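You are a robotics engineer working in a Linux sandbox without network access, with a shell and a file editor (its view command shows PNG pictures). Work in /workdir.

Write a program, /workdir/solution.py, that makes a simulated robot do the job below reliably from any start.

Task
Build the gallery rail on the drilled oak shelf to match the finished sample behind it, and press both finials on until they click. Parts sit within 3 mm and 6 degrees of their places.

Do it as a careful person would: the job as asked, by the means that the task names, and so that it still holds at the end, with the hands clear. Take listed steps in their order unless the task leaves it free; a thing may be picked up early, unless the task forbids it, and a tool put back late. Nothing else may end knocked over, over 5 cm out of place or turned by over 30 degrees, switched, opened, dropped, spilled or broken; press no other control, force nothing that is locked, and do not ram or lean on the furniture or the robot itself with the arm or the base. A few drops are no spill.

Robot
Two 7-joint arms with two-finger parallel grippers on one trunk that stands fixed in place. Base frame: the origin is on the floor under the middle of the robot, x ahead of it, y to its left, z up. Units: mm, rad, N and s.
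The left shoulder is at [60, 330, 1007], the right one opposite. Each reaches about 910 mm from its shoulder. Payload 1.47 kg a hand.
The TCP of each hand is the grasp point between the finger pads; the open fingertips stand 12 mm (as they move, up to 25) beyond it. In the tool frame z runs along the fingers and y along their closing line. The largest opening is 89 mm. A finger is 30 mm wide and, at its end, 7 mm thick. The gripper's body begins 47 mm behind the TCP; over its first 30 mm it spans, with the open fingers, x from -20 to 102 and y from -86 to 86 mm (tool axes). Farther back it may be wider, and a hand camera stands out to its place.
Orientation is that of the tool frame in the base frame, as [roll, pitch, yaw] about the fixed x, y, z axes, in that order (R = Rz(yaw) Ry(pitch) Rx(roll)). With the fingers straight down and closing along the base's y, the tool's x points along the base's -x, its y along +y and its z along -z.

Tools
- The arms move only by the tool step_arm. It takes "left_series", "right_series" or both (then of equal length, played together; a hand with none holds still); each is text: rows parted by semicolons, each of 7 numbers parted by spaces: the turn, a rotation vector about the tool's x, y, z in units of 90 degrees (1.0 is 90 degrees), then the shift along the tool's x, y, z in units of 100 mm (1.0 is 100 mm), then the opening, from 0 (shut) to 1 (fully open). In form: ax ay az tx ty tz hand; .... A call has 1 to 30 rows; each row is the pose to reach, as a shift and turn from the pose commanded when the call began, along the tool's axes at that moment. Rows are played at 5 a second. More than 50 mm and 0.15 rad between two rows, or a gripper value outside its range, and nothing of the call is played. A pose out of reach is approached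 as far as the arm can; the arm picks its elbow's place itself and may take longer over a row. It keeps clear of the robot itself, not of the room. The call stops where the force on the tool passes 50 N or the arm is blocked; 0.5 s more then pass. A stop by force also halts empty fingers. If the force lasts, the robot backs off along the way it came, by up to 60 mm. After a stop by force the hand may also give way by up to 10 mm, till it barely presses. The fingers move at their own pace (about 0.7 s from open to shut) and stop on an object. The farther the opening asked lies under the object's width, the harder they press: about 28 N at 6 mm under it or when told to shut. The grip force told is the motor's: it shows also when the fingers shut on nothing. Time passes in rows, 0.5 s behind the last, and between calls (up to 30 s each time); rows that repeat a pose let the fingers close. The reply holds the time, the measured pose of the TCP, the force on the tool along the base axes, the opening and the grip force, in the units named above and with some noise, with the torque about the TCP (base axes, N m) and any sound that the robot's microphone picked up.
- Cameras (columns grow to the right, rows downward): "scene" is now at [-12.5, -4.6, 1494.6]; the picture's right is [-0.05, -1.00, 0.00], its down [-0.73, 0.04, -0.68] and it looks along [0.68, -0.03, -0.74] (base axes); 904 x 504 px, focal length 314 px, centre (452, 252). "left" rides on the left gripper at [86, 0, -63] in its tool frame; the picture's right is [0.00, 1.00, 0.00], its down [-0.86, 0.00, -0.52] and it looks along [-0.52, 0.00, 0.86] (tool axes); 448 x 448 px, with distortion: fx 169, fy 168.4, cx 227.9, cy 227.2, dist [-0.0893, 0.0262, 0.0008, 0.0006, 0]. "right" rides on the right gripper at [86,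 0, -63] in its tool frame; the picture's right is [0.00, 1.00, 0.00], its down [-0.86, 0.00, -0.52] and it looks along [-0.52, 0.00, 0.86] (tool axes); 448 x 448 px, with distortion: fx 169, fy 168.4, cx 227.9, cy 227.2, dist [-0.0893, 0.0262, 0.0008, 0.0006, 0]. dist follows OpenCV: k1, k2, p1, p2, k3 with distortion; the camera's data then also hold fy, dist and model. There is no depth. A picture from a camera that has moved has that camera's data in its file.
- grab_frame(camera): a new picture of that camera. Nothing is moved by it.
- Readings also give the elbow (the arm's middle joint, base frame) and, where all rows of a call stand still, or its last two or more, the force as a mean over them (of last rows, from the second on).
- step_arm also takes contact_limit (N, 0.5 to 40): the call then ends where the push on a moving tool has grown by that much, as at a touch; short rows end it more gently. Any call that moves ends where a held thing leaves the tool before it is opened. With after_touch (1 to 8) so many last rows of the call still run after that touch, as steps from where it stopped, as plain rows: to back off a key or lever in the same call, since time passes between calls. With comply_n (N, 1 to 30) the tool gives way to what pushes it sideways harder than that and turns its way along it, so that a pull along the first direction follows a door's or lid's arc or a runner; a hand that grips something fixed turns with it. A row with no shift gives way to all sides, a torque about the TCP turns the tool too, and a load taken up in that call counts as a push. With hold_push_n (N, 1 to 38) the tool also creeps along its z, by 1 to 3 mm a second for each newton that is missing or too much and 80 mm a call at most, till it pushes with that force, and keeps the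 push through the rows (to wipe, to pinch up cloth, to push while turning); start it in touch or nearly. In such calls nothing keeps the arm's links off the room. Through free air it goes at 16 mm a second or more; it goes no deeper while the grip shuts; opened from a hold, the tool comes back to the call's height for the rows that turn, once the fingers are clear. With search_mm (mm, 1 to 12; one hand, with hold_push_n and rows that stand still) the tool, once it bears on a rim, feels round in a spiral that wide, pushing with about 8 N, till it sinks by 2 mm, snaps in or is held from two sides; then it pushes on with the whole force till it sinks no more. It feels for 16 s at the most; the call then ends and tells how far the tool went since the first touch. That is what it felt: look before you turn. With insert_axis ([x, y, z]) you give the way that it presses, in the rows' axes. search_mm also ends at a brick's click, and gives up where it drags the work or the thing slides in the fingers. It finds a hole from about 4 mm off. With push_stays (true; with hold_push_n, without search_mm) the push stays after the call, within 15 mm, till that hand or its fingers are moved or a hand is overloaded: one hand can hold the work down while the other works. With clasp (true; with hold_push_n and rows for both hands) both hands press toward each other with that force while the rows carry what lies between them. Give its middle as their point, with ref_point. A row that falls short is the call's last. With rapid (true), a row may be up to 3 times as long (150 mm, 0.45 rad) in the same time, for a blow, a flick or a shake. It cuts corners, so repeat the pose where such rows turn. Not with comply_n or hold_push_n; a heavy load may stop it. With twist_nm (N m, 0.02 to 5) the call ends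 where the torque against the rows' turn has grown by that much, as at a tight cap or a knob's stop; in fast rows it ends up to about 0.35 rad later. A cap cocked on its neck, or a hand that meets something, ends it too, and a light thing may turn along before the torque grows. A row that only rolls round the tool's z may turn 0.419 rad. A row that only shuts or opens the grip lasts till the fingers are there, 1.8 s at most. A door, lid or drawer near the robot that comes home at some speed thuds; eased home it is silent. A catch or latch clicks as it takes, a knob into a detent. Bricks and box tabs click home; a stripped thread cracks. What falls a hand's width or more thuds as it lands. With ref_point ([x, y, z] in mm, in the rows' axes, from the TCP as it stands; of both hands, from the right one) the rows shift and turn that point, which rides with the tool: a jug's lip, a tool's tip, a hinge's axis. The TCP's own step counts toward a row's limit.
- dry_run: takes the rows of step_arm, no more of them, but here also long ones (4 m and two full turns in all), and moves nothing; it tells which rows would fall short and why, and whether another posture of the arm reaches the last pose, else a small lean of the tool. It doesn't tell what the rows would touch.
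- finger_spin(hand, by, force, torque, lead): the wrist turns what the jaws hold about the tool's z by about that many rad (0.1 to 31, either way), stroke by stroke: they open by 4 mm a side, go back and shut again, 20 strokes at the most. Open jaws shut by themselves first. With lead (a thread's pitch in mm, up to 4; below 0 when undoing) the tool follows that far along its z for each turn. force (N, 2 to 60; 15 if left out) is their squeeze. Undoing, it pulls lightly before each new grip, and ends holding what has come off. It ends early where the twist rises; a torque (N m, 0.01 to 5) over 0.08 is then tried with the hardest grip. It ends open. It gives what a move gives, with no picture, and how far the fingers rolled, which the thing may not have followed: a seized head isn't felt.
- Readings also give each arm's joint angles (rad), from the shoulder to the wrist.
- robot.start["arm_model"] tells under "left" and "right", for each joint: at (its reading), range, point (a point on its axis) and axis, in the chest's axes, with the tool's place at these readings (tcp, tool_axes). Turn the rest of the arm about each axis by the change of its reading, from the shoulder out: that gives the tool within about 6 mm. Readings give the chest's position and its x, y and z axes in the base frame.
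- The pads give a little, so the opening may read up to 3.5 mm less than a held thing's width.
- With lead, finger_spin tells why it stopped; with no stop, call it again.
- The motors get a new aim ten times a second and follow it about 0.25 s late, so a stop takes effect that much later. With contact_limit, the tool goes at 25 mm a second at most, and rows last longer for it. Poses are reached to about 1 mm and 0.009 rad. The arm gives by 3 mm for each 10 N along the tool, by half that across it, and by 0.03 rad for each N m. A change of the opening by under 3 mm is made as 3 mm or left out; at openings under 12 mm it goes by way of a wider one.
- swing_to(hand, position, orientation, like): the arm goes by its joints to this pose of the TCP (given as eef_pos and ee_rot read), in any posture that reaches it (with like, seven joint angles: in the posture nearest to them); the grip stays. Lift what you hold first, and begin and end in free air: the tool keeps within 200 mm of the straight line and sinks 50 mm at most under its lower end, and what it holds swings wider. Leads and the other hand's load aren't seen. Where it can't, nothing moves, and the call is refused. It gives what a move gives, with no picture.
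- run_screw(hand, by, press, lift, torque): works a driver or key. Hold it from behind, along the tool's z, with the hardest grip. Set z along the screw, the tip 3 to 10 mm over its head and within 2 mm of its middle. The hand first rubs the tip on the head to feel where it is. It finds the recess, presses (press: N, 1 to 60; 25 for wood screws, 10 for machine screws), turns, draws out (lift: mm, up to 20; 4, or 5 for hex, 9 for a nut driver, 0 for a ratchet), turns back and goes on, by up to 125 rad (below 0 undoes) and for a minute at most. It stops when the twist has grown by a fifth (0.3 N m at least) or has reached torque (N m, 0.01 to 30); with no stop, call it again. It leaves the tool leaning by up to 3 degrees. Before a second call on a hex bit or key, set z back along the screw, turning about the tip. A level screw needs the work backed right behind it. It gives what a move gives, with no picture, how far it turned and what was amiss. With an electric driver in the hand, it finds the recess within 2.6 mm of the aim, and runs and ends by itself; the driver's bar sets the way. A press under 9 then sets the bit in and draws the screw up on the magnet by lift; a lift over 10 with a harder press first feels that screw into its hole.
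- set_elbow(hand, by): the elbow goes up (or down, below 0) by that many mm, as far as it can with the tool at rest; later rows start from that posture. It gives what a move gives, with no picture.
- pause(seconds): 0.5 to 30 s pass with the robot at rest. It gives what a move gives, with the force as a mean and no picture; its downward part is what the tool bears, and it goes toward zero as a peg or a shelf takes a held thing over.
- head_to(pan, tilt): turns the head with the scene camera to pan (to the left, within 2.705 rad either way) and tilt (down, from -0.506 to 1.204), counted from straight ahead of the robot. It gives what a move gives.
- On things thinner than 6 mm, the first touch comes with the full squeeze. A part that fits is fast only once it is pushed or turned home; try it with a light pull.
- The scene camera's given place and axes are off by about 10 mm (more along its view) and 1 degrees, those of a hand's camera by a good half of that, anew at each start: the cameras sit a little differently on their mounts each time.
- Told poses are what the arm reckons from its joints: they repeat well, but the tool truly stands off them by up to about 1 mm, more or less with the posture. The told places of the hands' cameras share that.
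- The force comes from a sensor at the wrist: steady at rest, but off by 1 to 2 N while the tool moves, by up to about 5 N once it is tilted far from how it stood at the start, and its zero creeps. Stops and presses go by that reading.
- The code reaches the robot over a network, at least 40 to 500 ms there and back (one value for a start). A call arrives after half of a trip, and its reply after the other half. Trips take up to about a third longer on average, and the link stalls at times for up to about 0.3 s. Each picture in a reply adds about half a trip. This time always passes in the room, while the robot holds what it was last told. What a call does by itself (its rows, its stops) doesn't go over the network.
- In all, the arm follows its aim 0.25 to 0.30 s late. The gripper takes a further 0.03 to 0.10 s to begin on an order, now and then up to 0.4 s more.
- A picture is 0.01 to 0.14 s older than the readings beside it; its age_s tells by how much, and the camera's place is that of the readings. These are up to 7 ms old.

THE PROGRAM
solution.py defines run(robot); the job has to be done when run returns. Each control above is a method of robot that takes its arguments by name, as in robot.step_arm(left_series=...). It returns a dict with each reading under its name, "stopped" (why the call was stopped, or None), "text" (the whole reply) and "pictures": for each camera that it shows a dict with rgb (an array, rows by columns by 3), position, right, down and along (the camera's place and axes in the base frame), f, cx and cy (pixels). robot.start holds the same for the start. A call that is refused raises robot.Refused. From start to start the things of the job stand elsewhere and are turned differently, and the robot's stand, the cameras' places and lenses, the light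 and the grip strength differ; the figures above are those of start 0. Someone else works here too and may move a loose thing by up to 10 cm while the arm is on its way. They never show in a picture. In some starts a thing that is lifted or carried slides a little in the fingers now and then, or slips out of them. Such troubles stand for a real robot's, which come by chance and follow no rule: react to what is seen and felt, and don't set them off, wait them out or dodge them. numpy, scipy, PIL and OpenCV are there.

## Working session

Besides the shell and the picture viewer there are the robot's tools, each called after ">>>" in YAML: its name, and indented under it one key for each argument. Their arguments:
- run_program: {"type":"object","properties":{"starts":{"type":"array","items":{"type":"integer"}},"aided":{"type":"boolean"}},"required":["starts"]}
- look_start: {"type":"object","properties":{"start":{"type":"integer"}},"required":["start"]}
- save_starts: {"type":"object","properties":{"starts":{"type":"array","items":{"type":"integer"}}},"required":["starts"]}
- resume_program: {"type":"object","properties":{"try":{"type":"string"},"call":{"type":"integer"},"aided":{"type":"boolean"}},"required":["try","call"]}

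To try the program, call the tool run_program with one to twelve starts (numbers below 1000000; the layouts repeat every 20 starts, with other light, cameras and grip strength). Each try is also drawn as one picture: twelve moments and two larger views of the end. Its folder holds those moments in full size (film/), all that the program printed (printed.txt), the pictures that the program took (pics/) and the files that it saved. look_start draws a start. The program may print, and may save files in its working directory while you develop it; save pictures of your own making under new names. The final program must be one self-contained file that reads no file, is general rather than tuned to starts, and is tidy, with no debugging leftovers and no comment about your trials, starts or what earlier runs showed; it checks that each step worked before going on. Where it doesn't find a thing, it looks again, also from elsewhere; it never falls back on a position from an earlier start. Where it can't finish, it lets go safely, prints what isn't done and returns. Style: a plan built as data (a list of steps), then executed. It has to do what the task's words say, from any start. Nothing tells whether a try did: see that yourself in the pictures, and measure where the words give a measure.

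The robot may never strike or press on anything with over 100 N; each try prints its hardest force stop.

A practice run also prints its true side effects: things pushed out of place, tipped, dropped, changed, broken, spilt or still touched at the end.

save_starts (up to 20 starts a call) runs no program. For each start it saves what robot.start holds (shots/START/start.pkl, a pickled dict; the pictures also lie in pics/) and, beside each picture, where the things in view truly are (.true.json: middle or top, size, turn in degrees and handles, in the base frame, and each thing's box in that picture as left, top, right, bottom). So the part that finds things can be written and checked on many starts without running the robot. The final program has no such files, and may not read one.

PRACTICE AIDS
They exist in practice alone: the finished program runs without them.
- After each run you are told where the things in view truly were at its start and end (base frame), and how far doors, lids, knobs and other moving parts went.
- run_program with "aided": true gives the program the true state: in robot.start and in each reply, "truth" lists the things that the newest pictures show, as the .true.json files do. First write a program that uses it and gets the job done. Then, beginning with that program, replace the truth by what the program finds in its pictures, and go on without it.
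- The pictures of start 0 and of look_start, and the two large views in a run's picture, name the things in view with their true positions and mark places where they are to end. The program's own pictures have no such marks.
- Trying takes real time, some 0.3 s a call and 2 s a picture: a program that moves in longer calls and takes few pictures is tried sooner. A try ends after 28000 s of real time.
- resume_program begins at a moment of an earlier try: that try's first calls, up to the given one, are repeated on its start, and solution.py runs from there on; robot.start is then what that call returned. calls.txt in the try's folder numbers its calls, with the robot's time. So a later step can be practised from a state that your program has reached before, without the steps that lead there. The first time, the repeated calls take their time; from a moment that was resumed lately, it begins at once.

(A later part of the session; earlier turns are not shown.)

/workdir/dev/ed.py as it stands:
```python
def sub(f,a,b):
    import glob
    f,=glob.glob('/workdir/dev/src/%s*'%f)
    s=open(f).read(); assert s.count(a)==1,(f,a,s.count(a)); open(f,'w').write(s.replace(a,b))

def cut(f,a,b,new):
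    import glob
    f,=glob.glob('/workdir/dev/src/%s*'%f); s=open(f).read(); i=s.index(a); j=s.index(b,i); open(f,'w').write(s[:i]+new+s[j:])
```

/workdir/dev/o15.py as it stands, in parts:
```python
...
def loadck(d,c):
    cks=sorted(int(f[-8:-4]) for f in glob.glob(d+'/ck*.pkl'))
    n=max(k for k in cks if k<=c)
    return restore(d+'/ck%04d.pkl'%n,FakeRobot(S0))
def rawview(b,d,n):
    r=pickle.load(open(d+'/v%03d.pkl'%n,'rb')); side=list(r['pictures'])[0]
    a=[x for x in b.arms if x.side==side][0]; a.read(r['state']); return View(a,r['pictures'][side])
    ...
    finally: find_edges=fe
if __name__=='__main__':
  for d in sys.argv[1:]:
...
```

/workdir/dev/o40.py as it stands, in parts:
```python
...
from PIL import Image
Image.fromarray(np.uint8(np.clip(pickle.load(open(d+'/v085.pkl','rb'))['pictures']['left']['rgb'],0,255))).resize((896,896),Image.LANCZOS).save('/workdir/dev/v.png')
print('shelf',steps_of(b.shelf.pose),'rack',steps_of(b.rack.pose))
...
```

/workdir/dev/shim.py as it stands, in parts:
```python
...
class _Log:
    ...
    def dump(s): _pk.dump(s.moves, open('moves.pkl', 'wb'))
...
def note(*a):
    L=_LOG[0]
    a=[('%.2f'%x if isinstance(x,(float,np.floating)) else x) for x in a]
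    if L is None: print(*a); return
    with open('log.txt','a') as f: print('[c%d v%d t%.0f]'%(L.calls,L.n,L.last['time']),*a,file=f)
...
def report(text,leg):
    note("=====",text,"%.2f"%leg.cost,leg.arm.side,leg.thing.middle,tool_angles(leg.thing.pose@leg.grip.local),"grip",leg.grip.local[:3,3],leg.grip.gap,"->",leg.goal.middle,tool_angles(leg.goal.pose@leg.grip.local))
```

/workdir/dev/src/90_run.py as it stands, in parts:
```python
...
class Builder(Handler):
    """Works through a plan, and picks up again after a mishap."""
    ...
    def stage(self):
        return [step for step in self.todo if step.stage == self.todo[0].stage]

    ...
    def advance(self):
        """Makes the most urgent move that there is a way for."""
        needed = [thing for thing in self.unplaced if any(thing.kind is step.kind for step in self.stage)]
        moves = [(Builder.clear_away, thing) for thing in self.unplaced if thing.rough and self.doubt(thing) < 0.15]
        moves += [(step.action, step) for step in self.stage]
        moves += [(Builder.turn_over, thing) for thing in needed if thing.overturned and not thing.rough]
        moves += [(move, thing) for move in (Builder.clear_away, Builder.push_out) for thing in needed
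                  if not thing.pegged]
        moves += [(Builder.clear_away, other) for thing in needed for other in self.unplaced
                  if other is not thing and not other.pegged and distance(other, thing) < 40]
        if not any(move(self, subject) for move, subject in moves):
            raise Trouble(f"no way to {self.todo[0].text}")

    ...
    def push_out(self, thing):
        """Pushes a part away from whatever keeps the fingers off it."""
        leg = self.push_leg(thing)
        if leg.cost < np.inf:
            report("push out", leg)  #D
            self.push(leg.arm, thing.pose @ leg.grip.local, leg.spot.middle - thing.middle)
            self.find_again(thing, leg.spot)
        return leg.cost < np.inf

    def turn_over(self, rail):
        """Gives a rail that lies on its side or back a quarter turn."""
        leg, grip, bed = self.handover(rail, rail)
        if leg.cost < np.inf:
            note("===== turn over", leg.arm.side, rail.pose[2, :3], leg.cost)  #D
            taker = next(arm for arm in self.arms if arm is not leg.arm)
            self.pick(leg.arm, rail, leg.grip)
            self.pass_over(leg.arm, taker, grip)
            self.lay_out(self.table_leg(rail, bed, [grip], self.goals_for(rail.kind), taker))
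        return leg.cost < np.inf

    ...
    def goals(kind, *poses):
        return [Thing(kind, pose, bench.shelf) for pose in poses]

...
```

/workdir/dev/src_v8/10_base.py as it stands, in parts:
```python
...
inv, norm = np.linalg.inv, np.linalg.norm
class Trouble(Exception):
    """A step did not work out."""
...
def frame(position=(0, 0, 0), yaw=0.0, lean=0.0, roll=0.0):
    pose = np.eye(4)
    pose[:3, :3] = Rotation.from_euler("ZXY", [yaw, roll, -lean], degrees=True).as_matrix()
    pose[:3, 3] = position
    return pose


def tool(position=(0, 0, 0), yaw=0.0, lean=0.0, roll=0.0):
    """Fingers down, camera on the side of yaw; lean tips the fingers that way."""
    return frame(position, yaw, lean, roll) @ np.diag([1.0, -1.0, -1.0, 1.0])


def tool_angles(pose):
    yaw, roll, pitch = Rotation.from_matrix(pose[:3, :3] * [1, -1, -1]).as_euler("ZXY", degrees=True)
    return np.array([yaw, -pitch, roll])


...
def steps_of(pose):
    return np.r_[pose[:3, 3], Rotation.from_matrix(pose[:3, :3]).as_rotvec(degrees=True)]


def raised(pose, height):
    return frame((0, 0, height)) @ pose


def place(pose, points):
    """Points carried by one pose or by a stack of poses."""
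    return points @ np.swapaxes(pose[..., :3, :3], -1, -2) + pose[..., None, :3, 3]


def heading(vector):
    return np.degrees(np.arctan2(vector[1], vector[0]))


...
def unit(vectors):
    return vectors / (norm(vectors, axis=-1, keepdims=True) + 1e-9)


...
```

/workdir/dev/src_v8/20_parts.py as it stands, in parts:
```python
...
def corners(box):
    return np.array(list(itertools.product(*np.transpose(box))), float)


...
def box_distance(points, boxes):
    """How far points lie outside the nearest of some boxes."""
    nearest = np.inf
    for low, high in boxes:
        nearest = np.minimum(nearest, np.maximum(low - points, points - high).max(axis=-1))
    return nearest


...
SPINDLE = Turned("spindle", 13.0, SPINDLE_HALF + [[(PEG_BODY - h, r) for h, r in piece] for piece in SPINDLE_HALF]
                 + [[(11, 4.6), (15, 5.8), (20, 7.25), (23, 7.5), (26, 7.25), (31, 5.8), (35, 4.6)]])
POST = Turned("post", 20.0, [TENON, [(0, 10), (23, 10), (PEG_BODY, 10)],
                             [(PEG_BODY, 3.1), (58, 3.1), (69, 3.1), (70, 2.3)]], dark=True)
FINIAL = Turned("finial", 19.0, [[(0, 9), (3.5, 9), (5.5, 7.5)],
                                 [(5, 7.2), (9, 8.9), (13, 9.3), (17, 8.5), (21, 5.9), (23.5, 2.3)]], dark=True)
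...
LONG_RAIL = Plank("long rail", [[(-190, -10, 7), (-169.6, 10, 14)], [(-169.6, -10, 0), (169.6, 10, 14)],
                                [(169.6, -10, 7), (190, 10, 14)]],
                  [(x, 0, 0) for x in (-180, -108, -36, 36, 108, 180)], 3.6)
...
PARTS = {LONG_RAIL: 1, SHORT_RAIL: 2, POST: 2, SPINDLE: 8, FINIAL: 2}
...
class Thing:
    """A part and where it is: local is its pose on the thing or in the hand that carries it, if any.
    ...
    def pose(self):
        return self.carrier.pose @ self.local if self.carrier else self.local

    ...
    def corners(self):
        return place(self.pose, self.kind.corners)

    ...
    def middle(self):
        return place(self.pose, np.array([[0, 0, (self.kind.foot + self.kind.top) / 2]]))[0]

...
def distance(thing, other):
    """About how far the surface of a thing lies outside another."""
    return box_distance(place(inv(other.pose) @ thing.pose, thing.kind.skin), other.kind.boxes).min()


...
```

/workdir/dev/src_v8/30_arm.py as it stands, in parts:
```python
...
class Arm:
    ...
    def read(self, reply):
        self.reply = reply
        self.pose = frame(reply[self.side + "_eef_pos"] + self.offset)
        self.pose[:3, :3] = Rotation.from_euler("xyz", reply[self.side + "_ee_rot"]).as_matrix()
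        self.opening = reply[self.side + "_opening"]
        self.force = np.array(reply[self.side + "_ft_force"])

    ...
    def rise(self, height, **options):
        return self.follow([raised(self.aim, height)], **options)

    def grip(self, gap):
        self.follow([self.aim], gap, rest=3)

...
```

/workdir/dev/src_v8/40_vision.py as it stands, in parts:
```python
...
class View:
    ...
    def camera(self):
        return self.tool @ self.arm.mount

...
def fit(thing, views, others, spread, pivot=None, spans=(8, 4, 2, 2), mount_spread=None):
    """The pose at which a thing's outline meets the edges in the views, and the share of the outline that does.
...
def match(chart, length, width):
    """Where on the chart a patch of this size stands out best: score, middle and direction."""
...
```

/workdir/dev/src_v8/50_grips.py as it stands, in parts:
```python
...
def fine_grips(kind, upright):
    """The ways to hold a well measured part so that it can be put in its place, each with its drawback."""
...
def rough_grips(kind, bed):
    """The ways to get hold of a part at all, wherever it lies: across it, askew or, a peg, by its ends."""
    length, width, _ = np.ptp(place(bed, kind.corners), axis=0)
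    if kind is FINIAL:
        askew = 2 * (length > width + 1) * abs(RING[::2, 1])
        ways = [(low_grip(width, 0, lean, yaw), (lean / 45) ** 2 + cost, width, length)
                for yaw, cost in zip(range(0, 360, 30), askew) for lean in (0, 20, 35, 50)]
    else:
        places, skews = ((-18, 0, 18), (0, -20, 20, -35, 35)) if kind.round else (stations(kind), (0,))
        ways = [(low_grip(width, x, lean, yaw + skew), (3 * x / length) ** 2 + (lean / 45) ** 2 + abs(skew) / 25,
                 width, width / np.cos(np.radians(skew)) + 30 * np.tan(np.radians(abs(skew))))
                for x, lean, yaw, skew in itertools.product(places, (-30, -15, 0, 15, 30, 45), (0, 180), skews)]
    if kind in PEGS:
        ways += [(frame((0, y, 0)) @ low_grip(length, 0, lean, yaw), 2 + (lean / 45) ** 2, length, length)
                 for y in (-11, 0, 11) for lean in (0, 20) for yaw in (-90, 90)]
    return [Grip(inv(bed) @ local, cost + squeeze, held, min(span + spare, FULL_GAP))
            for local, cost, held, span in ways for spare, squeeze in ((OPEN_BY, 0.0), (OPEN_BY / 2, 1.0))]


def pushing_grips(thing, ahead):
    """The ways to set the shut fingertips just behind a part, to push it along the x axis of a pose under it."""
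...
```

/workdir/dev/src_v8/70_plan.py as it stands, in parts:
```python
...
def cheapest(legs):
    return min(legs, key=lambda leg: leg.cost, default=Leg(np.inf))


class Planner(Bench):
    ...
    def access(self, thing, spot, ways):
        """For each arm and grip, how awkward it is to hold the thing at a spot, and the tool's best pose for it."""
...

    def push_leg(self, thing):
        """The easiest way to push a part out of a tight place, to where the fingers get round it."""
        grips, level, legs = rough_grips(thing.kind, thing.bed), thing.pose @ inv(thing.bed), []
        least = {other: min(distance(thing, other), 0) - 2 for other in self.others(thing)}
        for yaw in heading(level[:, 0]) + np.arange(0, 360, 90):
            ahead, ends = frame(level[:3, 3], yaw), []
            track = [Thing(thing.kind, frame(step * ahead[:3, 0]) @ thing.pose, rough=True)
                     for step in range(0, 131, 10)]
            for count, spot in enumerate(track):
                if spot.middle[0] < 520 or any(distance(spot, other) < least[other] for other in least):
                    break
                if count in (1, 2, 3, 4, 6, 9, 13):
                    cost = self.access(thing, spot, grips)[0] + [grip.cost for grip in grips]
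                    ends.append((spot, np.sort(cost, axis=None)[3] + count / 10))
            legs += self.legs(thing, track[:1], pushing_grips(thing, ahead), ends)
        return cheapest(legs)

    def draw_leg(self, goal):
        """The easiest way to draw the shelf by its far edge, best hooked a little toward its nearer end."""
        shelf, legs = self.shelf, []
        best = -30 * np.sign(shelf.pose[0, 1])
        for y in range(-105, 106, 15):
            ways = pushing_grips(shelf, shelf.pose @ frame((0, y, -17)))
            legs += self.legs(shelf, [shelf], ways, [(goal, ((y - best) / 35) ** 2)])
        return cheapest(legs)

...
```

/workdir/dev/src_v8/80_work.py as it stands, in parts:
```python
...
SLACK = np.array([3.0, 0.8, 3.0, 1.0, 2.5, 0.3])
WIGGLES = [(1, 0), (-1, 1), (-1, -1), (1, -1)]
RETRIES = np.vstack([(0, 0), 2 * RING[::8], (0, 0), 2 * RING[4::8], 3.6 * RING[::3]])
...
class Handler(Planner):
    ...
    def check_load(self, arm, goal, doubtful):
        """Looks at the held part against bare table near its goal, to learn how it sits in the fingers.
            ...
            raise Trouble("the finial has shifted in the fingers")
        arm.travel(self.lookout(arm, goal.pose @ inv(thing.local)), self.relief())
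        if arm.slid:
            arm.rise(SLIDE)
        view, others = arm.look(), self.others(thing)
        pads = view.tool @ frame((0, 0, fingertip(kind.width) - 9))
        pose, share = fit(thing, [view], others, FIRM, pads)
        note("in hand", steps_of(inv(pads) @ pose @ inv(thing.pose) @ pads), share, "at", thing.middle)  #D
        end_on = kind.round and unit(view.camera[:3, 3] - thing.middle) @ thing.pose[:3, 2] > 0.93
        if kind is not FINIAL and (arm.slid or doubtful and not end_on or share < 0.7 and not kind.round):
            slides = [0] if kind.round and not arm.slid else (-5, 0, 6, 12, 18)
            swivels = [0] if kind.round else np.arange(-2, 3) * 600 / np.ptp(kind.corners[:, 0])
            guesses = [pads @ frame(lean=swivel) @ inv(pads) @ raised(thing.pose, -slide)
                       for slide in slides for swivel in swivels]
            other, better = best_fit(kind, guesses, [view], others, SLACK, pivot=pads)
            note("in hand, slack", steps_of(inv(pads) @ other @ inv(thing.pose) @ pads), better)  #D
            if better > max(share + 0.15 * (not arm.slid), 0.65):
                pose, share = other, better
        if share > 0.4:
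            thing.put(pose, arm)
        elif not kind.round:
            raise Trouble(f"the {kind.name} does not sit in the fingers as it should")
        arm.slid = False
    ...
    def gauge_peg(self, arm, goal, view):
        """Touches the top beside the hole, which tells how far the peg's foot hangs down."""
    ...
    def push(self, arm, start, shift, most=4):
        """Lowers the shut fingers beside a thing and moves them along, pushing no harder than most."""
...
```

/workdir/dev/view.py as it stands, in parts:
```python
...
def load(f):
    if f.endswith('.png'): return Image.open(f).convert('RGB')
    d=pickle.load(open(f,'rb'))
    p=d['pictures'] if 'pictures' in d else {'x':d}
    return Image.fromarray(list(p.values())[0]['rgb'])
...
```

View /workdir/dev/v.png

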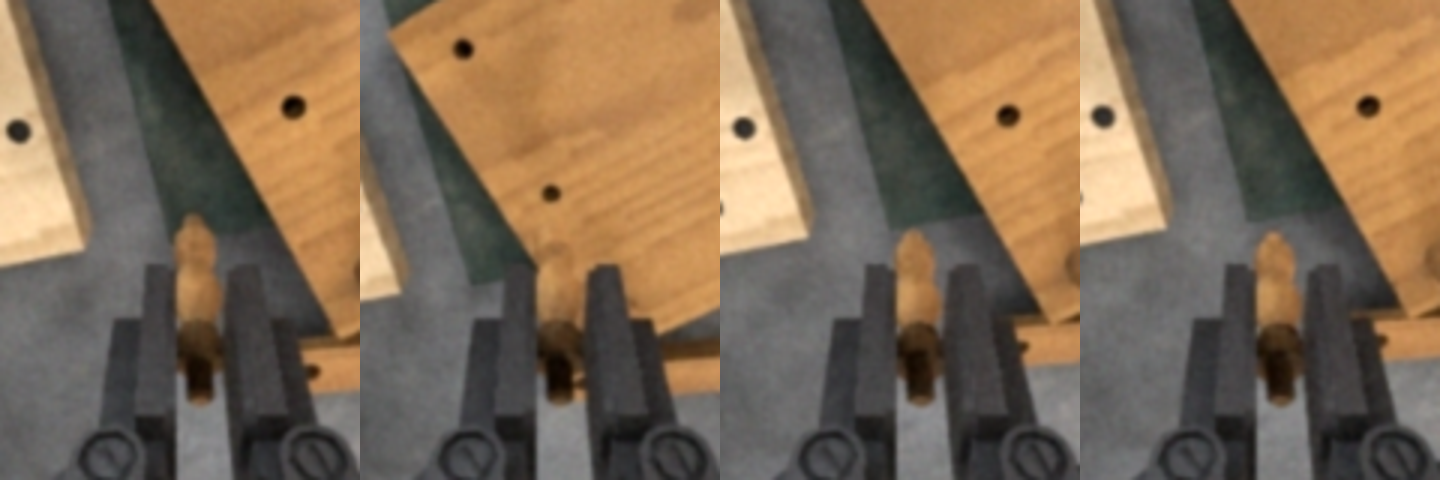

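```bash
cd /workdir/dev; cat > o42.py <<'EOF'
exec(open('/workdir/dev/o15.py').read().split("if __name__")[0])
# collect peg in-hand views with truth
rows=[]
for f in sorted(glob.glob('/workdir/runs/02[3-9]*/log.txt')+glob.glob('/workdir/runs/0[34]*/log.txt')):
    d=f[:-8]
    if not glob.glob(d+'/ck*'): continue
    L=open(f).read().split('\n'); head=None; cur=None
    for l in L:
        m=re.match(r'\[c(\d+) v(\d+) t\d+\] (.*)',l)
        if not m: continue
        c,v,t=int(m[1]),int(m[2]),m[3]
        if t.startswith('====='): head=t; first=True; slid=False; c0=c
        if t.startswith('SLID'): slid=True
        if head and 'stand a' in head:
            if t.startswith('in hand ['):
                cur=dict(d=d,c=c,c0=c0,v=v-1,share=float(t.split(']')[1].split()[0]),head=head,first=first,slid=slid,err=None); first=False; rows.append(cur)
            if t.startswith('flat off by') and cur: cur['err']=float(t.split()[-1])
pickle.dump(rows,open('/tmp/pegs.pkl','wb'))
F=[r for r in rows if r['first']]
print(len(rows),len(F))
sh=np.array([r['share'] for r in F]); print(np.histogram(sh,[0,.2,.4,.5,.6,.7,.8,1.01])[0])
for r in F:
    if r['err'] is None or abs(r['err'])>2 or r['share']<0.45: print(r['d'][14:],r['c'],r['v'],r['head'][14:21],r['share'],r['err'],'slid'*r['slid'])
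EOF
python o42.py | cut -c1-80 | column -c 200 | head -70
```

```text
bash: column: command not found
```

```bash
cd /workdir/dev; python o42.py | sed 's/_start/ /' | paste - - - | head -50
```

```text
1077 997	[  1  19  16  34  40  87 800]	023 48 378 86 post 0. 0.32 None 
023 50 313 64 spindle 0.93 -5.47 slid	023 54 99 32 post 0. 0.42 11.52 	023 54 148 44 post 0. 0.62 10.81 
023 55 89 34 spindle 0.42 0.35 	023 55 300 64 spindle 0.95 None 	023 55 452 106 post 2. 0.91 -2.43 
024 61 337 64 post 0. 0.26 -0.08 	032 169 335 64 post 0. 0.96 None 	032 172 393 86 spindle 0.62 -9.49 
032 172 424 90 post 0. 0.95 None 	032 173 135 36 spindle 0.73 None 	032 176 307 72 spindle 0.95 None 
032 65 74 28 spindle 0.4 -0.18 	032 65 141 34 spindle 0.43 0.4 	032 94 256 55 spindle 0.36 0.08 
032 94 373 71 spindle 0.94 None 	033 204 135 45 spindle 0.36 -0.26 	033 207 104 32 spindle 0.99 2.28 
033 209 134 34 spindle 0.39 0.51 	033 215 77 28 spindle 0.36 0.04 	033 215 266 48 spindle 0.93 None 
034 223 97 32 post 2. 0.75 2.18 	034 245 75 28 spindle 0.4 -0.26 	034 256 74 28 spindle 0.43 -0.01 
034 256 320 64 post 0. 0.94 9.99 	035 254 167 40 spindle 0.32 -0.19 	035 254 192 44 spindle 0.32 -0.42 
035 260 70 28 spindle 0.38 -0.42 	035 266 97 32 spindle 0.67 None 	038 314 244 57 spindle 0.33 -0.35 
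038 330 108 37 post 0. 0.87 2.61 	038 334 182 45 spindle 0.32 0.2 	038 354 189 49 spindle 0.39 -1.11 
039 405 143 34 spindle 0.36 -0.24 	039 408 99 32 spindle 0.44 -0.69 	039 409 70 28 spindle 0.36 -0.02 
039 411 71 28 spindle 0.39 0.27 	039 411 99 32 spindle 0.44 -0.26 	039 412 245 52 spindle 0.96 None 
040 413 347 73 spindle 0.97 None 	040 415 76 28 spindle 0.43 -0.38 	040 415 322 64 post 0. 0.01 10.07 
040 415 606 93 post 2. 0.36 3.33 	040 416 75 28 spindle 0.36 -0.17 	040 419 70 28 spindle 0.36 -0.04 
040 434 218 53 spindle 0.66 9.38 	040 434 486 77 spindle 0.43 -0.14 	040 435 79 28 spindle 0.36 0.01 
```

```bash
cd /workdir/dev; cat > o43.py <<'EOF'
exec(open('/workdir/dev/o15.py').read().split("if __name__")[0])
rows=pickle.load(open('/tmp/pegs.pkl','rb'))
def setup(r):
    d=r['d']; b=loadck(d,r['c0']); V=rawview(b,d,r['v'])
    raw=pickle.load(open(d+'/v%03d.pkl'%r['v'],'rb'))
    if not raw.get('truth'): return None
    T=raw['truth']; T=T['things'] if isinstance(T,dict) else T
    kind=POST if 'post' in r['head'] else SPINDLE
    ts=[t for t in T if kind.name in t['name']]
    if not ts: return None
    t=min(ts,key=lambda t:norm(np.array(t['centre'])-V.tool[:3,3]))
    m=re.search(r'\] \[([^\]]*)\] grip \[([^\]]*)\]',r['head'].replace('[ ','['))
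    ang=np.array(m[1].split(),float); loc=np.array(m[2].split(),float)
    mid=np.array(re.search(r'(left|right) \[([^\]]*)\]',r['head'])[2].split(),float)
    th=min([x for x in b.things if x.kind is kind],key=lambda x:norm(x.middle-mid))
    if not th.upright: return None
    tp=tool(0,*ang); tp[:3,3]=place(th.pose,loc[None])[0]; 
    # the grip's yaw about the peg is free: rebuild from lean only
    g=[w for w in fine_grips(kind,True) if abs(tool_angles(w.local)[1]-ang[1])<1.5][0]
    seen=Thing(kind,V.tool@inv(g.local))
    others=[x for x in b.things if x is not th]
    return b,V,t,kind,seen,others
def pinned(V,seen,others,dxs,sws,spread):
    foot=frame(seen.pose[:3,3]-10*seen.pose[:3,2],tool_angles(V.tool)[0])
    gs=[foot@frame((dx,0,0),lean=sw)@inv(foot)@seen.pose for dx in dxs for sw in sws]
    return [fit(Thing(seen.kind,g),[V],others,spread,frame(g[:3,3]-10*g[:3,2],tool_angles(V.tool)[0])) for g in gs]
if __name__=='__main__':
  sel=[r for r in rows if (r['first'] and (r['err'] is None or abs(r['err'])>2 or r['share']<0.3)) or (not r['first'] and r['share']<0.5)]
  for r in sel:
    S=setup(r)
    if not S: continue
    b,V,t,kind,seen,others=S
    c=np.array(t['centre'],float)+V.arm.offset*0
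    if norm(c-seen.middle)>30: continue
    half=(kind.top-kind.foot)/2
    footz=c[2]-half*np.cos(np.radians(t['tilt']))-1.0
    dz=footz-(seen.pose[2,3]-10)
    off=(c-seen.middle)@frame(yaw=tool_angles(V.tool)[0])[:3,:3]
    seen.local=raised(seen.pose,dz)
    out=''
    for dxs,sws in (((0,),(0,)),((-16,-8,0,8,16),(-14,0,14))):
        p,s=max(pinned(V,seen,others,dxs,sws,SLACK*[1,1,.03,1,1,1]),key=lambda x:x[1])
        th=Thing(kind,p); e=(th.middle-c)@frame(yaw=tool_angles(V.tool)[0])[:3,:3]
        out+=' | %.2f e %5.1f %4.1f tilt %2.0f'%(s,e[0],e[1],np.degrees(np.arccos(p[2,2])))
    print(r['d'][14:].replace('_start',' '),r['v'],kind.name[:4],'sh %.2f'%r['share'],'moved %5.1f %5.1f tilt %2d'%(off[0],off[2],t['tilt']),out)
EOF
python o43.py
```

```text
023 48 86 post sh 0.32 moved   0.8 -12.4 tilt  0  | 0.91 e  -1.8  0.8 tilt  1 | 0.91 e  -1.8  0.8 tilt  1
023 50 64 spin sh 0.93 moved   0.1 -14.0 tilt  1  | 0.93 e   1.5  0.3 tilt  4 | 0.96 e  -0.1  0.5 tilt  0
023 54 32 post sh 0.42 moved  -6.9 -12.0 tilt  1  | 0.81 e   0.2 -0.5 tilt  2 | 0.86 e  -0.9 -0.6 tilt  1
023 54 44 post sh 0.62 moved  -0.1 -10.8 tilt  0  | 0.87 e  -0.3 -1.1 tilt  1 | 0.90 e  -0.3 -1.1 tilt  1
023 55 64 spin sh 0.95 moved  -1.2  -2.3 tilt  1  | 0.85 e   1.2 -0.5 tilt  2 | 0.98 e  -0.3 -0.5 tilt  1
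024 61 64 post sh 0.26 moved   0.6 -11.3 tilt  1  | 0.97 e  -0.9 -0.7 tilt  1 | 0.97 e  -0.9 -0.7 tilt  1
032 169 64 post sh 0.96 moved   0.1   0.1 tilt  0  | 0.93 e  -1.4 -0.7 tilt  1 | 0.93 e  -1.4 -0.7 tilt  1
032 172 90 post sh 0.95 moved  -0.9   1.2 tilt  0  | 0.95 e  -0.1 -1.2 tilt  0 | 0.95 e  -0.1 -1.2 tilt  0
032 173 36 spin sh 0.73 moved  -0.7  -0.0 tilt  0  | 0.85 e  -0.7  0.1 tilt  1 | 0.87 e   5.2 -0.1 tilt 15
032 176 72 spin sh 0.95 moved   0.5  -0.4 tilt  1  | 0.96 e  -0.8 -0.0 tilt  1 | 0.96 e  -0.8 -0.0 tilt  1
032 65 30 spin sh 0.36 moved   0.2   0.4 tilt  0  | 0.77 e  -0.5 -1.1 tilt  3 | 0.77 e  -0.5 -1.1 tilt  3
032 94 71 spin sh 0.94 moved  -0.7  -0.8 tilt  0  | 0.98 e  -0.9 -0.9 tilt  0 | 0.98 e  -0.9 -0.9 tilt  0
033 207 32 spin sh 0.99 moved  -0.2  -2.3 tilt  1  | 0.95 e   0.9 -0.3 tilt  0 | 0.99 e   0.8 -0.4 tilt  0
033 215 30 spin sh 0.42 moved   0.6   0.8 tilt  0  | 0.60 e   0.0 -0.2 tilt  2 | 0.69 e  -5.7  0.1 tilt  1
033 215 48 spin sh 0.93 moved  -0.2   1.0 tilt  1  | 0.95 e  -1.0 -0.4 tilt  1 | 0.98 e  -1.0 -0.4 tilt  1
034 223 32 post sh 0.75 moved  -0.4  -1.9 tilt  0  | 0.90 e   0.3 -0.0 tilt  1 | 0.90 e   0.3 -0.0 tilt  1
034 256 64 post sh 0.94 moved  -0.8  -1.1 tilt  0  | 0.95 e  -0.5  1.0 tilt  0 | 0.95 e  -0.5  1.0 tilt  0
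035 266 32 spin sh 0.67 moved   0.1  -1.6 tilt  0  | 0.79 e  -1.4 -0.3 tilt  1 | 0.83 e   4.4 -0.4 tilt 16
035 266 46 spin sh 0.21 moved  -1.8  -0.9 tilt  5  | 0.75 e  -0.4  0.5 tilt  6 | 0.85 e  -0.6  0.4 tilt  5
038 270 63 spin sh 0.44 moved   1.0 -13.0 tilt  0  | 0.44 e  -0.3  0.7 tilt  1 | 0.68 e   3.4  0.4 tilt 15
038 270 65 spin sh 0.36 moved   0.8 -13.5 tilt  1  | 0.36 e  -1.5 -0.5 tilt  0 | 0.43 e  -6.2 -0.6 tilt 12
038 330 37 post sh 0.87 moved   0.2  -3.2 tilt  0  | 0.97 e   0.0  1.0 tilt  0 | 0.97 e   0.0  1.0 tilt  0
039 401 38 post sh 0.25 moved   4.1  -9.8 tilt  6  | 0.90 e  -4.1  0.3 tilt  1 | 0.90 e  -3.7  0.2 tilt  1
039 412 52 spin sh 0.96 moved  -1.1  -0.2 tilt  1  | 0.96 e   0.3 -0.2 tilt  0 | 0.96 e   0.3 -0.2 tilt  0
040 413 73 spin sh 0.97 moved   0.0   0.9 tilt  1  | 0.99 e   0.3 -0.8 tilt  0 | 0.99 e   0.2 -0.8 tilt  0
040 415 64 post sh 0.01 moved  12.8  -9.8 tilt  4  | 0.54 e  -6.4  0.9 tilt  0 | 0.92 e  -1.6  0.7 tilt  4
040 415 66 post sh 0.13 moved  12.3  -9.2 tilt  1  | 0.49 e  -6.6  0.0 tilt  1 | 0.92 e  -1.3 -0.2 tilt  2
040 415 68 post sh 0.19 moved  12.1  -9.0 tilt  1  | 0.50 e  -5.4  1.0 tilt  1 | 0.93 e  -1.3  0.8 tilt  1
040 415 70 post sh 0.18 moved  11.7  -8.8 tilt  1  | 0.37 e  -8.0  1.1 tilt  3 | 0.93 e  -0.9  0.7 tilt  0
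040 415 72 post sh 0.21 moved  11.9  -9.0 tilt  1  | 0.51 e  -5.2  0.9 tilt  2 | 0.93 e  -1.3  0.8 tilt  0
040 415 74 post sh 0.15 moved  11.9  -8.2 tilt  1  | 0.55 e  -3.1  1.0 tilt  1 | 0.94 e  -0.9  0.9 tilt  1
040 415 76 post sh 0.19 moved  11.9  -8.9 tilt  2  | 0.44 e  -3.9  0.1 tilt  0 | 0.92 e  -1.5  0.0 tilt  1
040 415 78 post sh 0.16 moved  11.7  -8.8 tilt  2  | 0.55 e  -3.7  0.1 tilt  1 | 0.94 e  -1.3  0.0 tilt  1
040 434 53 spin sh 0.66 moved -10.5 -10.3 tilt 17  | 0.66 e   7.8  0.3 tilt  2 | 0.89 e  -0.5  0.1 tilt 18
040 434 55 spin sh 0.29 moved -13.9  -8.6 tilt  6  | 0.55 e   6.2  0.2 tilt  5 | 0.94 e  -0.0  0.1 tilt  6
040 434 57 spin sh 0.11 moved -13.7  -8.8 tilt  5  | 0.65 e   4.3  0.2 tilt  3 | 0.94 e  -0.7  0.3 tilt  5
040 434 59 spin sh 0.09 moved -14.7  -8.9 tilt  4  | 0.12 e  13.8 -0.4 tilt  3 | 0.93 e  -0.2 -0.2 tilt  4
```

```bash
cd /workdir/dev; cat > o44.py <<'EOF'
exec(open('/workdir/dev/o43.py').read().split("if __name__")[0].replace("if __name__",""),globals()) if False else None
s=open('/workdir/dev/o43.py').read(); exec(s[:s.rindex("if __name__")])
rng=np.random.default_rng(1)
F=[r for r in rows if r['first'] and r['err'] is not None and abs(r['err'])<=2]
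sel=[r for r in F if r['share']<0.6]+[F[i] for i in rng.choice(len(F),60,replace=False)]
res=[]; t0=time.time()
for r in sel:
    S=setup(r)
    if not S: continue
    b,V,t,kind,seen,others=S
    c=np.array(t['centre'],float)
    if norm(c-seen.middle)>30: continue
    p0=seen.pose.copy()
    seen.local=raised(seen.pose,-r['err'])
    fs=pinned(V,seen,others,(0,-16,-8,8,16),(0,-14,14),SLACK*[1,1,.03,1,1,1])
    sc=[s-0.15*(i>0) for i,(p,s) in enumerate(fs)]; i=int(np.argmax(sc)); p,s=fs[i]
    tip=lambda P:place(P,np.array([[0,0,-10.]]))[0]
    e=(tip(p)-tip(p0))@frame(yaw=tool_angles(V.tool)[0])[:3,:3]
    end=unit(V.camera[:3,3]-seen.middle)@seen.pose[:3,2]
    res.append((r['share'],i,s,sc[i]>0.65,e[0],e[1],np.degrees(np.arccos(p[2,2])),end))
    if sc[i]>0.65 and (i>0 or norm(e[:2])>2): print(r['d'][14:],r['v'],kind.name,np.array(res[-1]))
res=np.array(res); print(len(res),res[:,3].sum(),(time.time()-t0)/len(res)); k=res[:,3]>0; print(res[k,4:7].std(axis=0),res[k,4:7].mean(axis=0))
EOF
python o44.py
```

```text
023_start55 34 spindle [ 0.42  0.    0.66  1.   -2.51 -0.31  2.69  1.  ]
024_start61 64 post [ 0.26 12.    0.86  1.    4.74 -0.    4.52  0.84]
024_start94 59 spindle [ 0.58  0.    0.87  1.   -2.24 -0.11  2.32  1.  ]
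032_start68 28 spindle [ 0.51  0.    0.8   1.   -2.1  -0.07  3.86  1.  ]
033_start203 42 spindle [ 0.58  0.    0.67  1.   -2.74  0.02  1.7   1.  ]
034_start223 40 spindle [ 0.55  0.    0.86  1.   -2.24 -0.1   3.99  1.  ]
034_start223 44 spindle [ 0.56  0.    0.81  1.   -2.12 -0.12  3.63  1.  ]
038_start334 69 spindle [ 0.58 11.    0.94  1.    8.43  0.02 10.46  1.  ]
039_start410 53 spindle [ 0.52  1.    0.82  1.   -3.12  0.02 14.62  0.93]
039_start411 32 spindle [ 0.44  0.    0.66  1.   -2.01  0.11  2.14  1.  ]
040_start434 85 spindle [ 0.59  0.    0.79  1.   -2.04 -0.01  3.92  1.  ]
038_start354 61 spindle [ 0.64  0.    0.86  1.   -2.3  -0.01  3.95  1.  ]
033_start210 56 post [ 0.8   1.    1.    1.   -3.46  0.2  12.12  0.9 ]
024_start61 64 post [ 0.26 12.    0.86  1.    4.74 -0.    4.52  0.84]
038_start370 69 spindle [ 0.82  7.    0.95  1.   -3.16  0.18 14.72  0.86]
124 92.0 0.5713841280629558
[1.56 0.34 2.58] [-0.56  0.05  2.2 ]
```

```bash
cd /workdir/dev; cat > o45.py <<'EOF'
s=open('/workdir/dev/o43.py').read(); exec(s[:s.rindex("if __name__")])
from collections import Counter
C=Counter(); big=[]
for r in rows:
    if not r['first']: continue
    raw=pickle.load(open(r['d']+'/v%03d.pkl'%r['v'],'rb'))
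    if not raw.get('truth'): continue
    T=raw['truth']; T=T['things'] if isinstance(T,dict) else T
    side=list(raw['pictures'])[0]; p=np.array(raw['state'][side+'_eef_pos'])
    name='post' if 'post' in r['head'] else 'spindle'
    ts=[t for t in T if name in t['name']]
    if not ts: continue
    t=min(ts,key=lambda t:norm(np.array(t['centre'])-p))
    if norm(np.array(t['centre'])-p)>60: continue
    tilt=min(t['tilt'],180-t['tilt']); C[min(tilt,6)]+=1
    if tilt>3:
        L=open(r['d']+'/log.txt').read().split('\n'); n=0; on=False
        for l in L:
            if l.startswith('[c%d '%r['c']) : on=True
            elif on and ('=====' in l or 'TROUBLE' in l): break
            if on and '] put [' in l: n+=1
        print(r['d'][14:],r['v'],name,'tilt',tilt,'share',r['share'],'err',r['err'],'puts',n,r['head'][20:34],re.findall(r'grip \[[^\]]*\]',r['head']))
print(sorted(C.items()))
EOF
python o45.py | sed 's/  */ /g'
```

```text
032_start172 105 post tilt 4 share 0.93 err 0.77 puts 1 .67 left [630. ['grip [-23.13 0. 38.49]']
040_start415 64 post tilt 4 share 0.01 err 10.07 puts 16 .00 left [723. ['grip [-5.14 -0.91 48.54]']
040_start415 93 post tilt 11 share 0.36 err 3.33 puts 16 .03 left [630. ['grip [-23.13 0. 38.49]']
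040_start434 53 spindle tilt 17 share 0.66 err 9.38 puts 16 e 2.43 left [7 ['grip [-3.35 -3.99 57.5 ]']
[(0, 510), (1, 475), (2, 7), (3, 1), (4, 2), (6, 2)]
```

```bash
cd /workdir; cp -r dev/src dev/src_v9; cat dev/ed.py; python - <<'EOF'
exec(open('/workdir/dev/ed.py').read())
cut('80',"        end_on = kind.round and","            other, better = best_fit",'''        if kind is not FINIAL and (arm.slid or not kind.round and (doubtful or share < 0.7)):
            swivels = [0] if kind.round else np.arange(-2, 3) * 600 / np.ptp(kind.corners[:, 0])
            guesses = [pads @ frame(lean=swivel) @ inv(pads) @ raised(thing.pose, -slide)
                       for slide in (-5, 0, 6, 12, 18) for swivel in swivels]
''')
EOF
sed -n '/def check_load/,/def seat/p' dev/src/80_work.py
```

```text
def sub(f,a,b):
    import glob
    f,=glob.glob('/workdir/dev/src/%s*'%f)
    s=open(f).read(); assert s.count(a)==1,(f,a,s.count(a)); open(f,'w').write(s.replace(a,b))

def cut(f,a,b,new):
    import glob
    f,=glob.glob('/workdir/dev/src/%s*'%f); s=open(f).read(); i=s.index(a); j=s.index(b,i); open(f,'w').write(s[:i]+new+s[j:])
    def check_load(self, arm, goal, doubtful):
        """Looks at the held part against bare table near its goal, to learn how it sits in the fingers.

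        A peg shows little of its tilt and slide, and a finial none, so there a poor fit is no ground for doubt.
        """
        thing, kind = arm.load, arm.load.kind
        if kind is FINIAL and arm.slid:
            raise Trouble("the finial has shifted in the fingers")
        arm.travel(self.lookout(arm, goal.pose @ inv(thing.local)), self.relief())
        if arm.slid:
            arm.rise(SLIDE)
        view, others = arm.look(), self.others(thing)
        pads = view.tool @ frame((0, 0, fingertip(kind.width) - 9))
        pose, share = fit(thing, [view], others, FIRM, pads)
        note("in hand", steps_of(inv(pads) @ pose @ inv(thing.pose) @ pads), share, "at", thing.middle)  #D
        if kind is not FINIAL and (arm.slid or not kind.round and (doubtful or share < 0.7)):
            swivels = [0] if kind.round else np.arange(-2, 3) * 600 / np.ptp(kind.corners[:, 0])
            guesses = [pads @ frame(lean=swivel) @ inv(pads) @ raised(thing.pose, -slide)
                       for slide in (-5, 0, 6, 12, 18) for swivel in swivels]
            other, better = best_fit(kind, guesses, [view], others, SLACK, pivot=pads)
            note("in hand, slack", steps_of(inv(pads) @ other @ inv(thing.pose) @ pads), better)  #D
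            if better > max(share + 0.15 * (not arm.slid), 0.65):
                pose, share = other, better
        if share > 0.4:
            thing.put(pose, arm)
        elif not kind.round:
            raise Trouble(f"the {kind.name} does not sit in the fingers as it should")
        arm.slid = False
        return view

    # ------------------------------------------------------------ putting

    def aim_at(self, arm, goal, entry, doubtful):
        """Measures load and goal anew, and leaves the load hanging over the goal."""
        thing = arm.load
        view = self.check_load(arm, goal, doubtful)
        arm.travel(raised(goal.pose @ inv(thing.local), entry + 30), self.relief())
        if goal.carrier:
            self.check_base(arm, goal, arm.look())
        arm.tare()
        if thing.kind in PEGS:
            self.gauge_peg(arm, goal, view)

    def gauge_peg(self, arm, goal, view):
        """Touches the top beside the hole, which tells how far the peg's foot hangs down."""
        peg, entry = arm.load, ENTRY[arm.load.kind]
        aside = 8 * unit((goal.carrier.middle - goal.middle) * [1, 1, 0])
        arm.follow([frame(aside + (0, 0, entry + 10)) @ goal.pose @ inv(peg.local)], rest=2)
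        if arm.touch(40) and not arm.slid:
            error, at_first = (arm.pose @ [peg.local, arm.first_hold])[:, 2, 3] - goal.pose[2, 3] - entry
            if abs(error) > 2 > abs(at_first):
                peg.local, error = arm.first_hold, at_first
            note("flat off by", error)  #D
            peg.put(raised(peg.pose, -error), arm)
            if abs(error) > 2:
                seen = Thing(peg.kind, view.tool @ peg.local)
                foot = frame(seen.pose[:3, 3] - entry * seen.pose[:3, 2], tool_angles(view.tool)[0])
                pose, share = fit(seen, [view], self.others(peg), SLACK * [1, 1, 0.03, 1, 1, 1], foot)
                note("in hand, pinned", steps_of(inv(foot) @ pose @ inv(seen.pose) @ foot), share)  #D
                peg.local = inv(view.tool) @ pose if share > 0.65 else peg.local
        arm.rise(goal.pose[2, 3] + entry + 6 - peg.pose[2, 3])

    @staticmethod
    def seat(arm, goal, entry):
```

```bash
cd /workdir; python - <<'EOF'
exec(open('/workdir/dev/ed.py').read())
sub('80','''        thing = arm.load
        view = self.check_load(arm, goal, doubtful)
''','''        thing, doubtful = arm.load, doubtful or arm.slid
        view = self.check_load(arm, goal, doubtful)
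''')
sub('80',"self.gauge_peg(arm, goal, view)","self.gauge_peg(arm, goal, view, doubtful)")
sub('80',"def gauge_peg(self, arm, goal, view):","def gauge_peg(self, arm, goal, view, doubtful):")
sub('80',"(arm.slid or not kind.round and (doubtful or share < 0.7))","(arm.slid or not kind.round and (doubtful or share < 0.7))")
cut('80',"            if abs(error) > 2:\n                seen","    @staticmethod\n    def seat",'''            if doubtful or abs(error) > 2:
                self.refit_peg(peg, view)
        arm.rise(goal.pose[2, 3] + entry + 6 - peg.pose[2, 3])

    def refit_peg(self, peg, view):
        """Looks for a held peg anywhere between the pads, once the height of its foot is known."""
        seen = view.tool @ peg.local
        foot = frame(seen[:3, 3] + peg.kind.foot * seen[:3, 2], tool_angles(view.tool)[0])
        feet = [foot @ frame((shift, 0, 0)) for shift in (0, -8, 8, -16, 16)]
        fits = [fit(Thing(peg.kind, at @ frame(lean=swivel) @ inv(foot) @ seen), [view], self.others(peg), PINNED, at)
                for at in feet for swivel in (0, -14, 14)]
        scores = [share - 0.15 * (index > 0) for index, (_, share) in enumerate(fits)]
        note("in hand, pinned", steps_of(inv(foot) @ fits[np.argmax(scores)][0] @ inv(seen) @ foot), max(scores), np.argmax(scores))  #D
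        if max(scores) > 0.65:
            peg.local = inv(view.tool) @ fits[np.argmax(scores)][0]

''')
sub('80',"WIGGLES =","PINNED = SLACK * [1, 1, 0.03, 1, 1, 1]\nWIGGLES =")
sub('50',"((-18, 0, 18), (0, -20, 20, -35, 35))","((-28, -18, 0, 18, 28), (0, -20, 20, -35, 35))")
cut('70',"    def push_leg","    def draw_leg",'''    def push_leg(self, thing, blind):
        """The easiest way to push a part out of a tight place, to where the fingers get round it.

        A blind push shoves loose parts ahead of it, and is content with a far move that may not free the part.
        """
        grips, level, legs = rough_grips(thing.kind, thing.bed), thing.pose @ inv(thing.bed), []
        least = {other: min(distance(thing, other), 0) - 2 for other in self.others(thing)
                 if other.carrier or other.kind not in PARTS or not blind}
        for yaw in heading(level[:, 0]) + np.arange(0, 360, 15 if blind else 90):
            ahead, ends = frame(level[:3, 3], yaw), []
            track = [Thing(thing.kind, frame(step * ahead[:3, 0]) @ thing.pose, rough=True)
                     for step in range(0, 131, 10)]
            for count, spot in enumerate(track):
                if spot.middle[0] < 520 or any(distance(spot, other) < least[other] for other in least):
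                    break
                if blind and count in (2, 4):
                    ends.append((spot, 8 / count))
                elif count in (1, 2, 3, 4, 6, 9, 13) and not blind:
                    cost = self.access(thing, spot, grips)[0] + [grip.cost for grip in grips]
                    ends.append((spot, np.sort(cost, axis=None)[3] + count / 10))
            legs += self.legs(thing, track[:1], pushing_grips(thing, ahead), ends)
        return cheapest(legs)

''')
EOF
cd dev; cat > o46.py <<'EOF'
exec(open('/workdir/dev/o15.py').read().split("if __name__")[0])
b=loadck('/workdir/runs/040_start413',411)
for t in b.unplaced:
    if t.kind is SPINDLE:
        g=rough_grips(t.kind,t.bed); t0=time.time()
        c=b.access(t,Thing(t.kind,t.pose,rough=True),g)[0]+[x.cost for x in g]
        print(t.middle,'grip',c.min(),time.time()-t0)
        for blind in (False,True):
            t0=time.time(); leg=b.push_leg(t,blind)
            print('  ',blind,leg.cost,leg.spot and leg.spot.middle-t.middle,leg.grip and tool_angles(t.pose@leg.grip.local),time.time()-t0)
EOF
python o46.py
```

```text
[732.19 265.28 747.3 ] grip inf 0.05407118797302246
   False inf [29.92  2.15  0.  ] [  4.1 -20.  -35. ] 2.0767321586608887
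   True 2.583857747199811 [-39.9   -2.86   0.  ] [ 4.1 20.   0. ] 5.379541635513306
[680.9  271.07 746.99] grip inf 0.055425167083740234
   False inf None None 1.3877813816070557
   True 2.7769573128505938 [39.81 -3.85  0.  ] [ 84.47 -20.     0.  ] 4.8797523975372314
```

```bash
cd /workdir; python - <<'EOF'
exec(open('/workdir/dev/ed.py').read())
sub('90','''distance(other, thing) < 40]
''','''distance(other, thing) < 40]
        moves += [(Builder.shove, thing) for thing in needed if not thing.pegged]
''')
sub('90',"leg = self.push_leg(thing)","leg = self.push_leg(thing, blind=False)")
sub('90','''    def turn_over(self, rail):''','''    def shove(self, thing):
        """The last resort for a part that is wedged in; nothing near it is known any more afterward."""
        leg = self.push_leg(thing, blind=True)
        if leg.cost < np.inf:
            report("shove", leg)  #D
            self.things.remove(thing)
            self.push(leg.arm, thing.pose @ leg.grip.local, leg.spot.middle - thing.middle)
            raise Trouble(f"the {thing.kind.name} was wedged in and had to be shoved")
        return False

    def turn_over(self, rail):''')
EOF
cd dev; cat > o47.py <<'EOF'
exec(open('/workdir/dev/o15.py').read().split("if __name__")[0])
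from collections import Counter
rng=np.random.default_rng(int(sys.argv[1])); N=int(sys.argv[2])
D=[d for d in sorted(glob.glob('/workdir/runs/0[34][089]_*')) if glob.glob(d+'/ck*') and int(d.split('/')[-1][:3])>=38]
C=Counter(); t0=time.time(); bad=[]
while sum(C.values())<N:
    d=D[rng.integers(len(D))]; cks=sorted(glob.glob(d+'/ck*')); c=int(cks[rng.integers(len(cks))][-8:-4])
    b=loadck(d,c)
    if not b.todo or b.stage[0].action is not Builder.bring: continue
    kind=b.stage[0].kind
    ts=[t for t in b.unplaced if t.kind is kind]
    if not ts or kind is LONG_RAIL: continue
    t=ts[0]; goal=b.stage[0].goals[0].middle
    for _ in range(50):
        a=rng.uniform(); p=(t.middle*a+goal*(1-a) if rng.uniform()<.6 else goal)+np.r_[rng.normal(0,35,2),0]
        bed=kind.beds[-1] if kind.round else kind.beds[rng.choice([0,0,1,2,3])]
        on=[x for x in (b.shelf,b.rack) if box_distance(place(inv(x.pose),np.array([[*p[:2],x.pose[2,3]-5]])),x.kind.boxes)[0]<0]
        n=Thing(kind,frame((*p[:2],on[0].pose[2,3]+0.6 if on else b.table),rng.uniform(0,360))@bed,rough=bool(on))
        if p[0]>510 and p[0]<895 and all(min(distance(n,o),distance(o,n))>0.3 for o in b.others(t)): break
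    else: continue
    b.things[b.things.index(t)]=n
    g=rough_grips(kind,n.bed)
    if np.isfinite(b.access(n,Thing(kind,n.pose,rough=True),g)[0]).any(): res='grip'
    elif b.push_leg(n,False).cost<np.inf: res='push'
    elif b.push_leg(n,True).cost<np.inf: res='shove'
    else: res='STUCK'
    C[kind.name,res]+=1
    if res in('shove','STUCK'):
        print(res,d[14:],c,kind.name,n.middle.round(),'shelf frame',place(inv(b.shelf.pose),n.middle[None])[0].round(),[(o.kind.name,int(distance(n,o))) for o in b.others(n) if distance(n,o)<20],flush=True)
        bad.append((d,c,kind.name,n.pose))
print(sorted(C.items()),time.time()-t0); pickle.dump(bad,open('/tmp/bad%s.pkl'%sys.argv[1],'wb'))
EOF
(python o47.py 1 300 > /tmp/a.txt &  python o47.py 2 300 > /tmp/b.txt; wait); cat /tmp/a.txt /tmp/b.txt | sed 's/  */ /g' | cut -c1-200
```

```text
shove 040_start435 583 finial [657. 209. 751.] shelf frame [-96. 114. -12.] [('shelf', 1), ('spindle', 12)]
shove 038_start334 603 finial [ 801. -153. 770.] shelf frame [-11. 156. 10.] [('shelf', 0), ('spindle', 2)]
shove 039_start411 363 short rail [824. 205. 750.] shelf frame [ 77. 213. -12.] [('shelf', 3), ('rack', 13), ('spindle', 15)]
shove 040_start435 583 finial [748. 244. 772.] shelf frame [ -4. 147. 10.] [('shelf', 0), ('spindle', 10)]
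shove 039_start408 500 finial [670. 68. 771.] shelf frame [-76. 77. 10.] [('shelf', 0), ('spindle', 8)]
shove 038_start390 207 spindle [834. -38. 748.] shelf frame [-111. 87. -13.] [('shelf', 14)]
STUCK 038_start330 641 finial [857. 161. 750.] shelf frame [-109. -114. -12.] [('shelf', 16)]
STUCK 039_start412 696 finial [686. 29. 771.] shelf frame [-59. 90. 10.] [('shelf', 0), ('spindle', 1)]
[(('finial', 'STUCK'), 2), (('finial', 'grip'), 31), (('finial', 'push'), 2), (('finial', 'shove'), 4), (('post', 'grip'), 41), (('short rail', 'grip'), 62), (('short rail', 'push'), 5), (('short rail
STUCK 040_start416 507 finial [702. 124. 771.] shelf frame [-44. 133. 10.] [('shelf', 0), ('spindle', 7)]
STUCK 040_start415 1155 finial [720. 269. 771.] shelf frame [-28. 172. 10.] [('shelf', 0), ('spindle', 7), ('post', 14)]
shove 038_start303 547 finial [ 850. -182. 750.] shelf frame [-101. 197. -12.] [('shelf', 7), ('post', 15)]
shove 039_start400 281 spindle [681. 212. 749.] shelf frame [-66. 221. -14.] [('shelf', 2), ('rack', 2)]
STUCK 039_start406 586 finial [698. 111. 771.] shelf frame [-46. 71. 10.] [('shelf', 0), ('spindle', 12), ('spindle', 19)]
STUCK 040_start417 477 finial [ 707. -113. 770.] shelf frame [ -38. -153. 10.] [('shelf', 0), ('spindle', 16), ('post', 7)]
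shove 040_start419 342 spindle [765. 209. 748.] shelf frame [ 19. 218. -14.] [('shelf', 3), ('rack', 12), ('spindle', 17)]
STUCK 040_start435 505 finial [702. -56. 772.] shelf frame [ -56. -151. 10.] [('shelf', 0), ('post', 5)]
shove 039_start412 320 spindle [762. 157. 748.] shelf frame [ 17. 218. -13.] [('shelf', 1), ('rack', 19)]
shove 038_start354 574 finial [ 848. -205. 749.] shelf frame [-49. 218. -12.] [('shelf', 8), ('post', 18)]
shove 039_start411 432 finial [ 667. -166. 771.] shelf frame [ -79. -157. 10.] [('shelf', 1), ('post', 2)]
STUCK 039_start402 513 finial [700. 241. 771.] shelf frame [-45. 152. 10.] [('shelf', 0), ('post', 4)]
shove 040_start434 813 finial [ 840. -215. 749.] shelf frame [-32. 228. -12.] [('shelf', 17)]
STUCK 039_start407 485 finial [698. 125. 771.] shelf frame [-37. 171. 10.] [('shelf', 0), ('spindle', 19), ('post', 5)]
STUCK 040_start423 748 finial [ 869. -136. 749.] shelf frame [-128. 156. -12.] []
shove 039_start405 444 short rail [ 812. -152. 768.] shelf frame [ 68. -142. 8.] [('shelf', 0), ('spindle', 16)]
[(('finial', 'STUCK'), 8), (('finial', 'grip'), 36), (('finial', 'push'), 2), (('finial', 'shove'), 4), (('post', 'grip'), 38), (('post', 'push'), 1), (('short rail', 'grip'), 45), (('short rail', 'pu
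```

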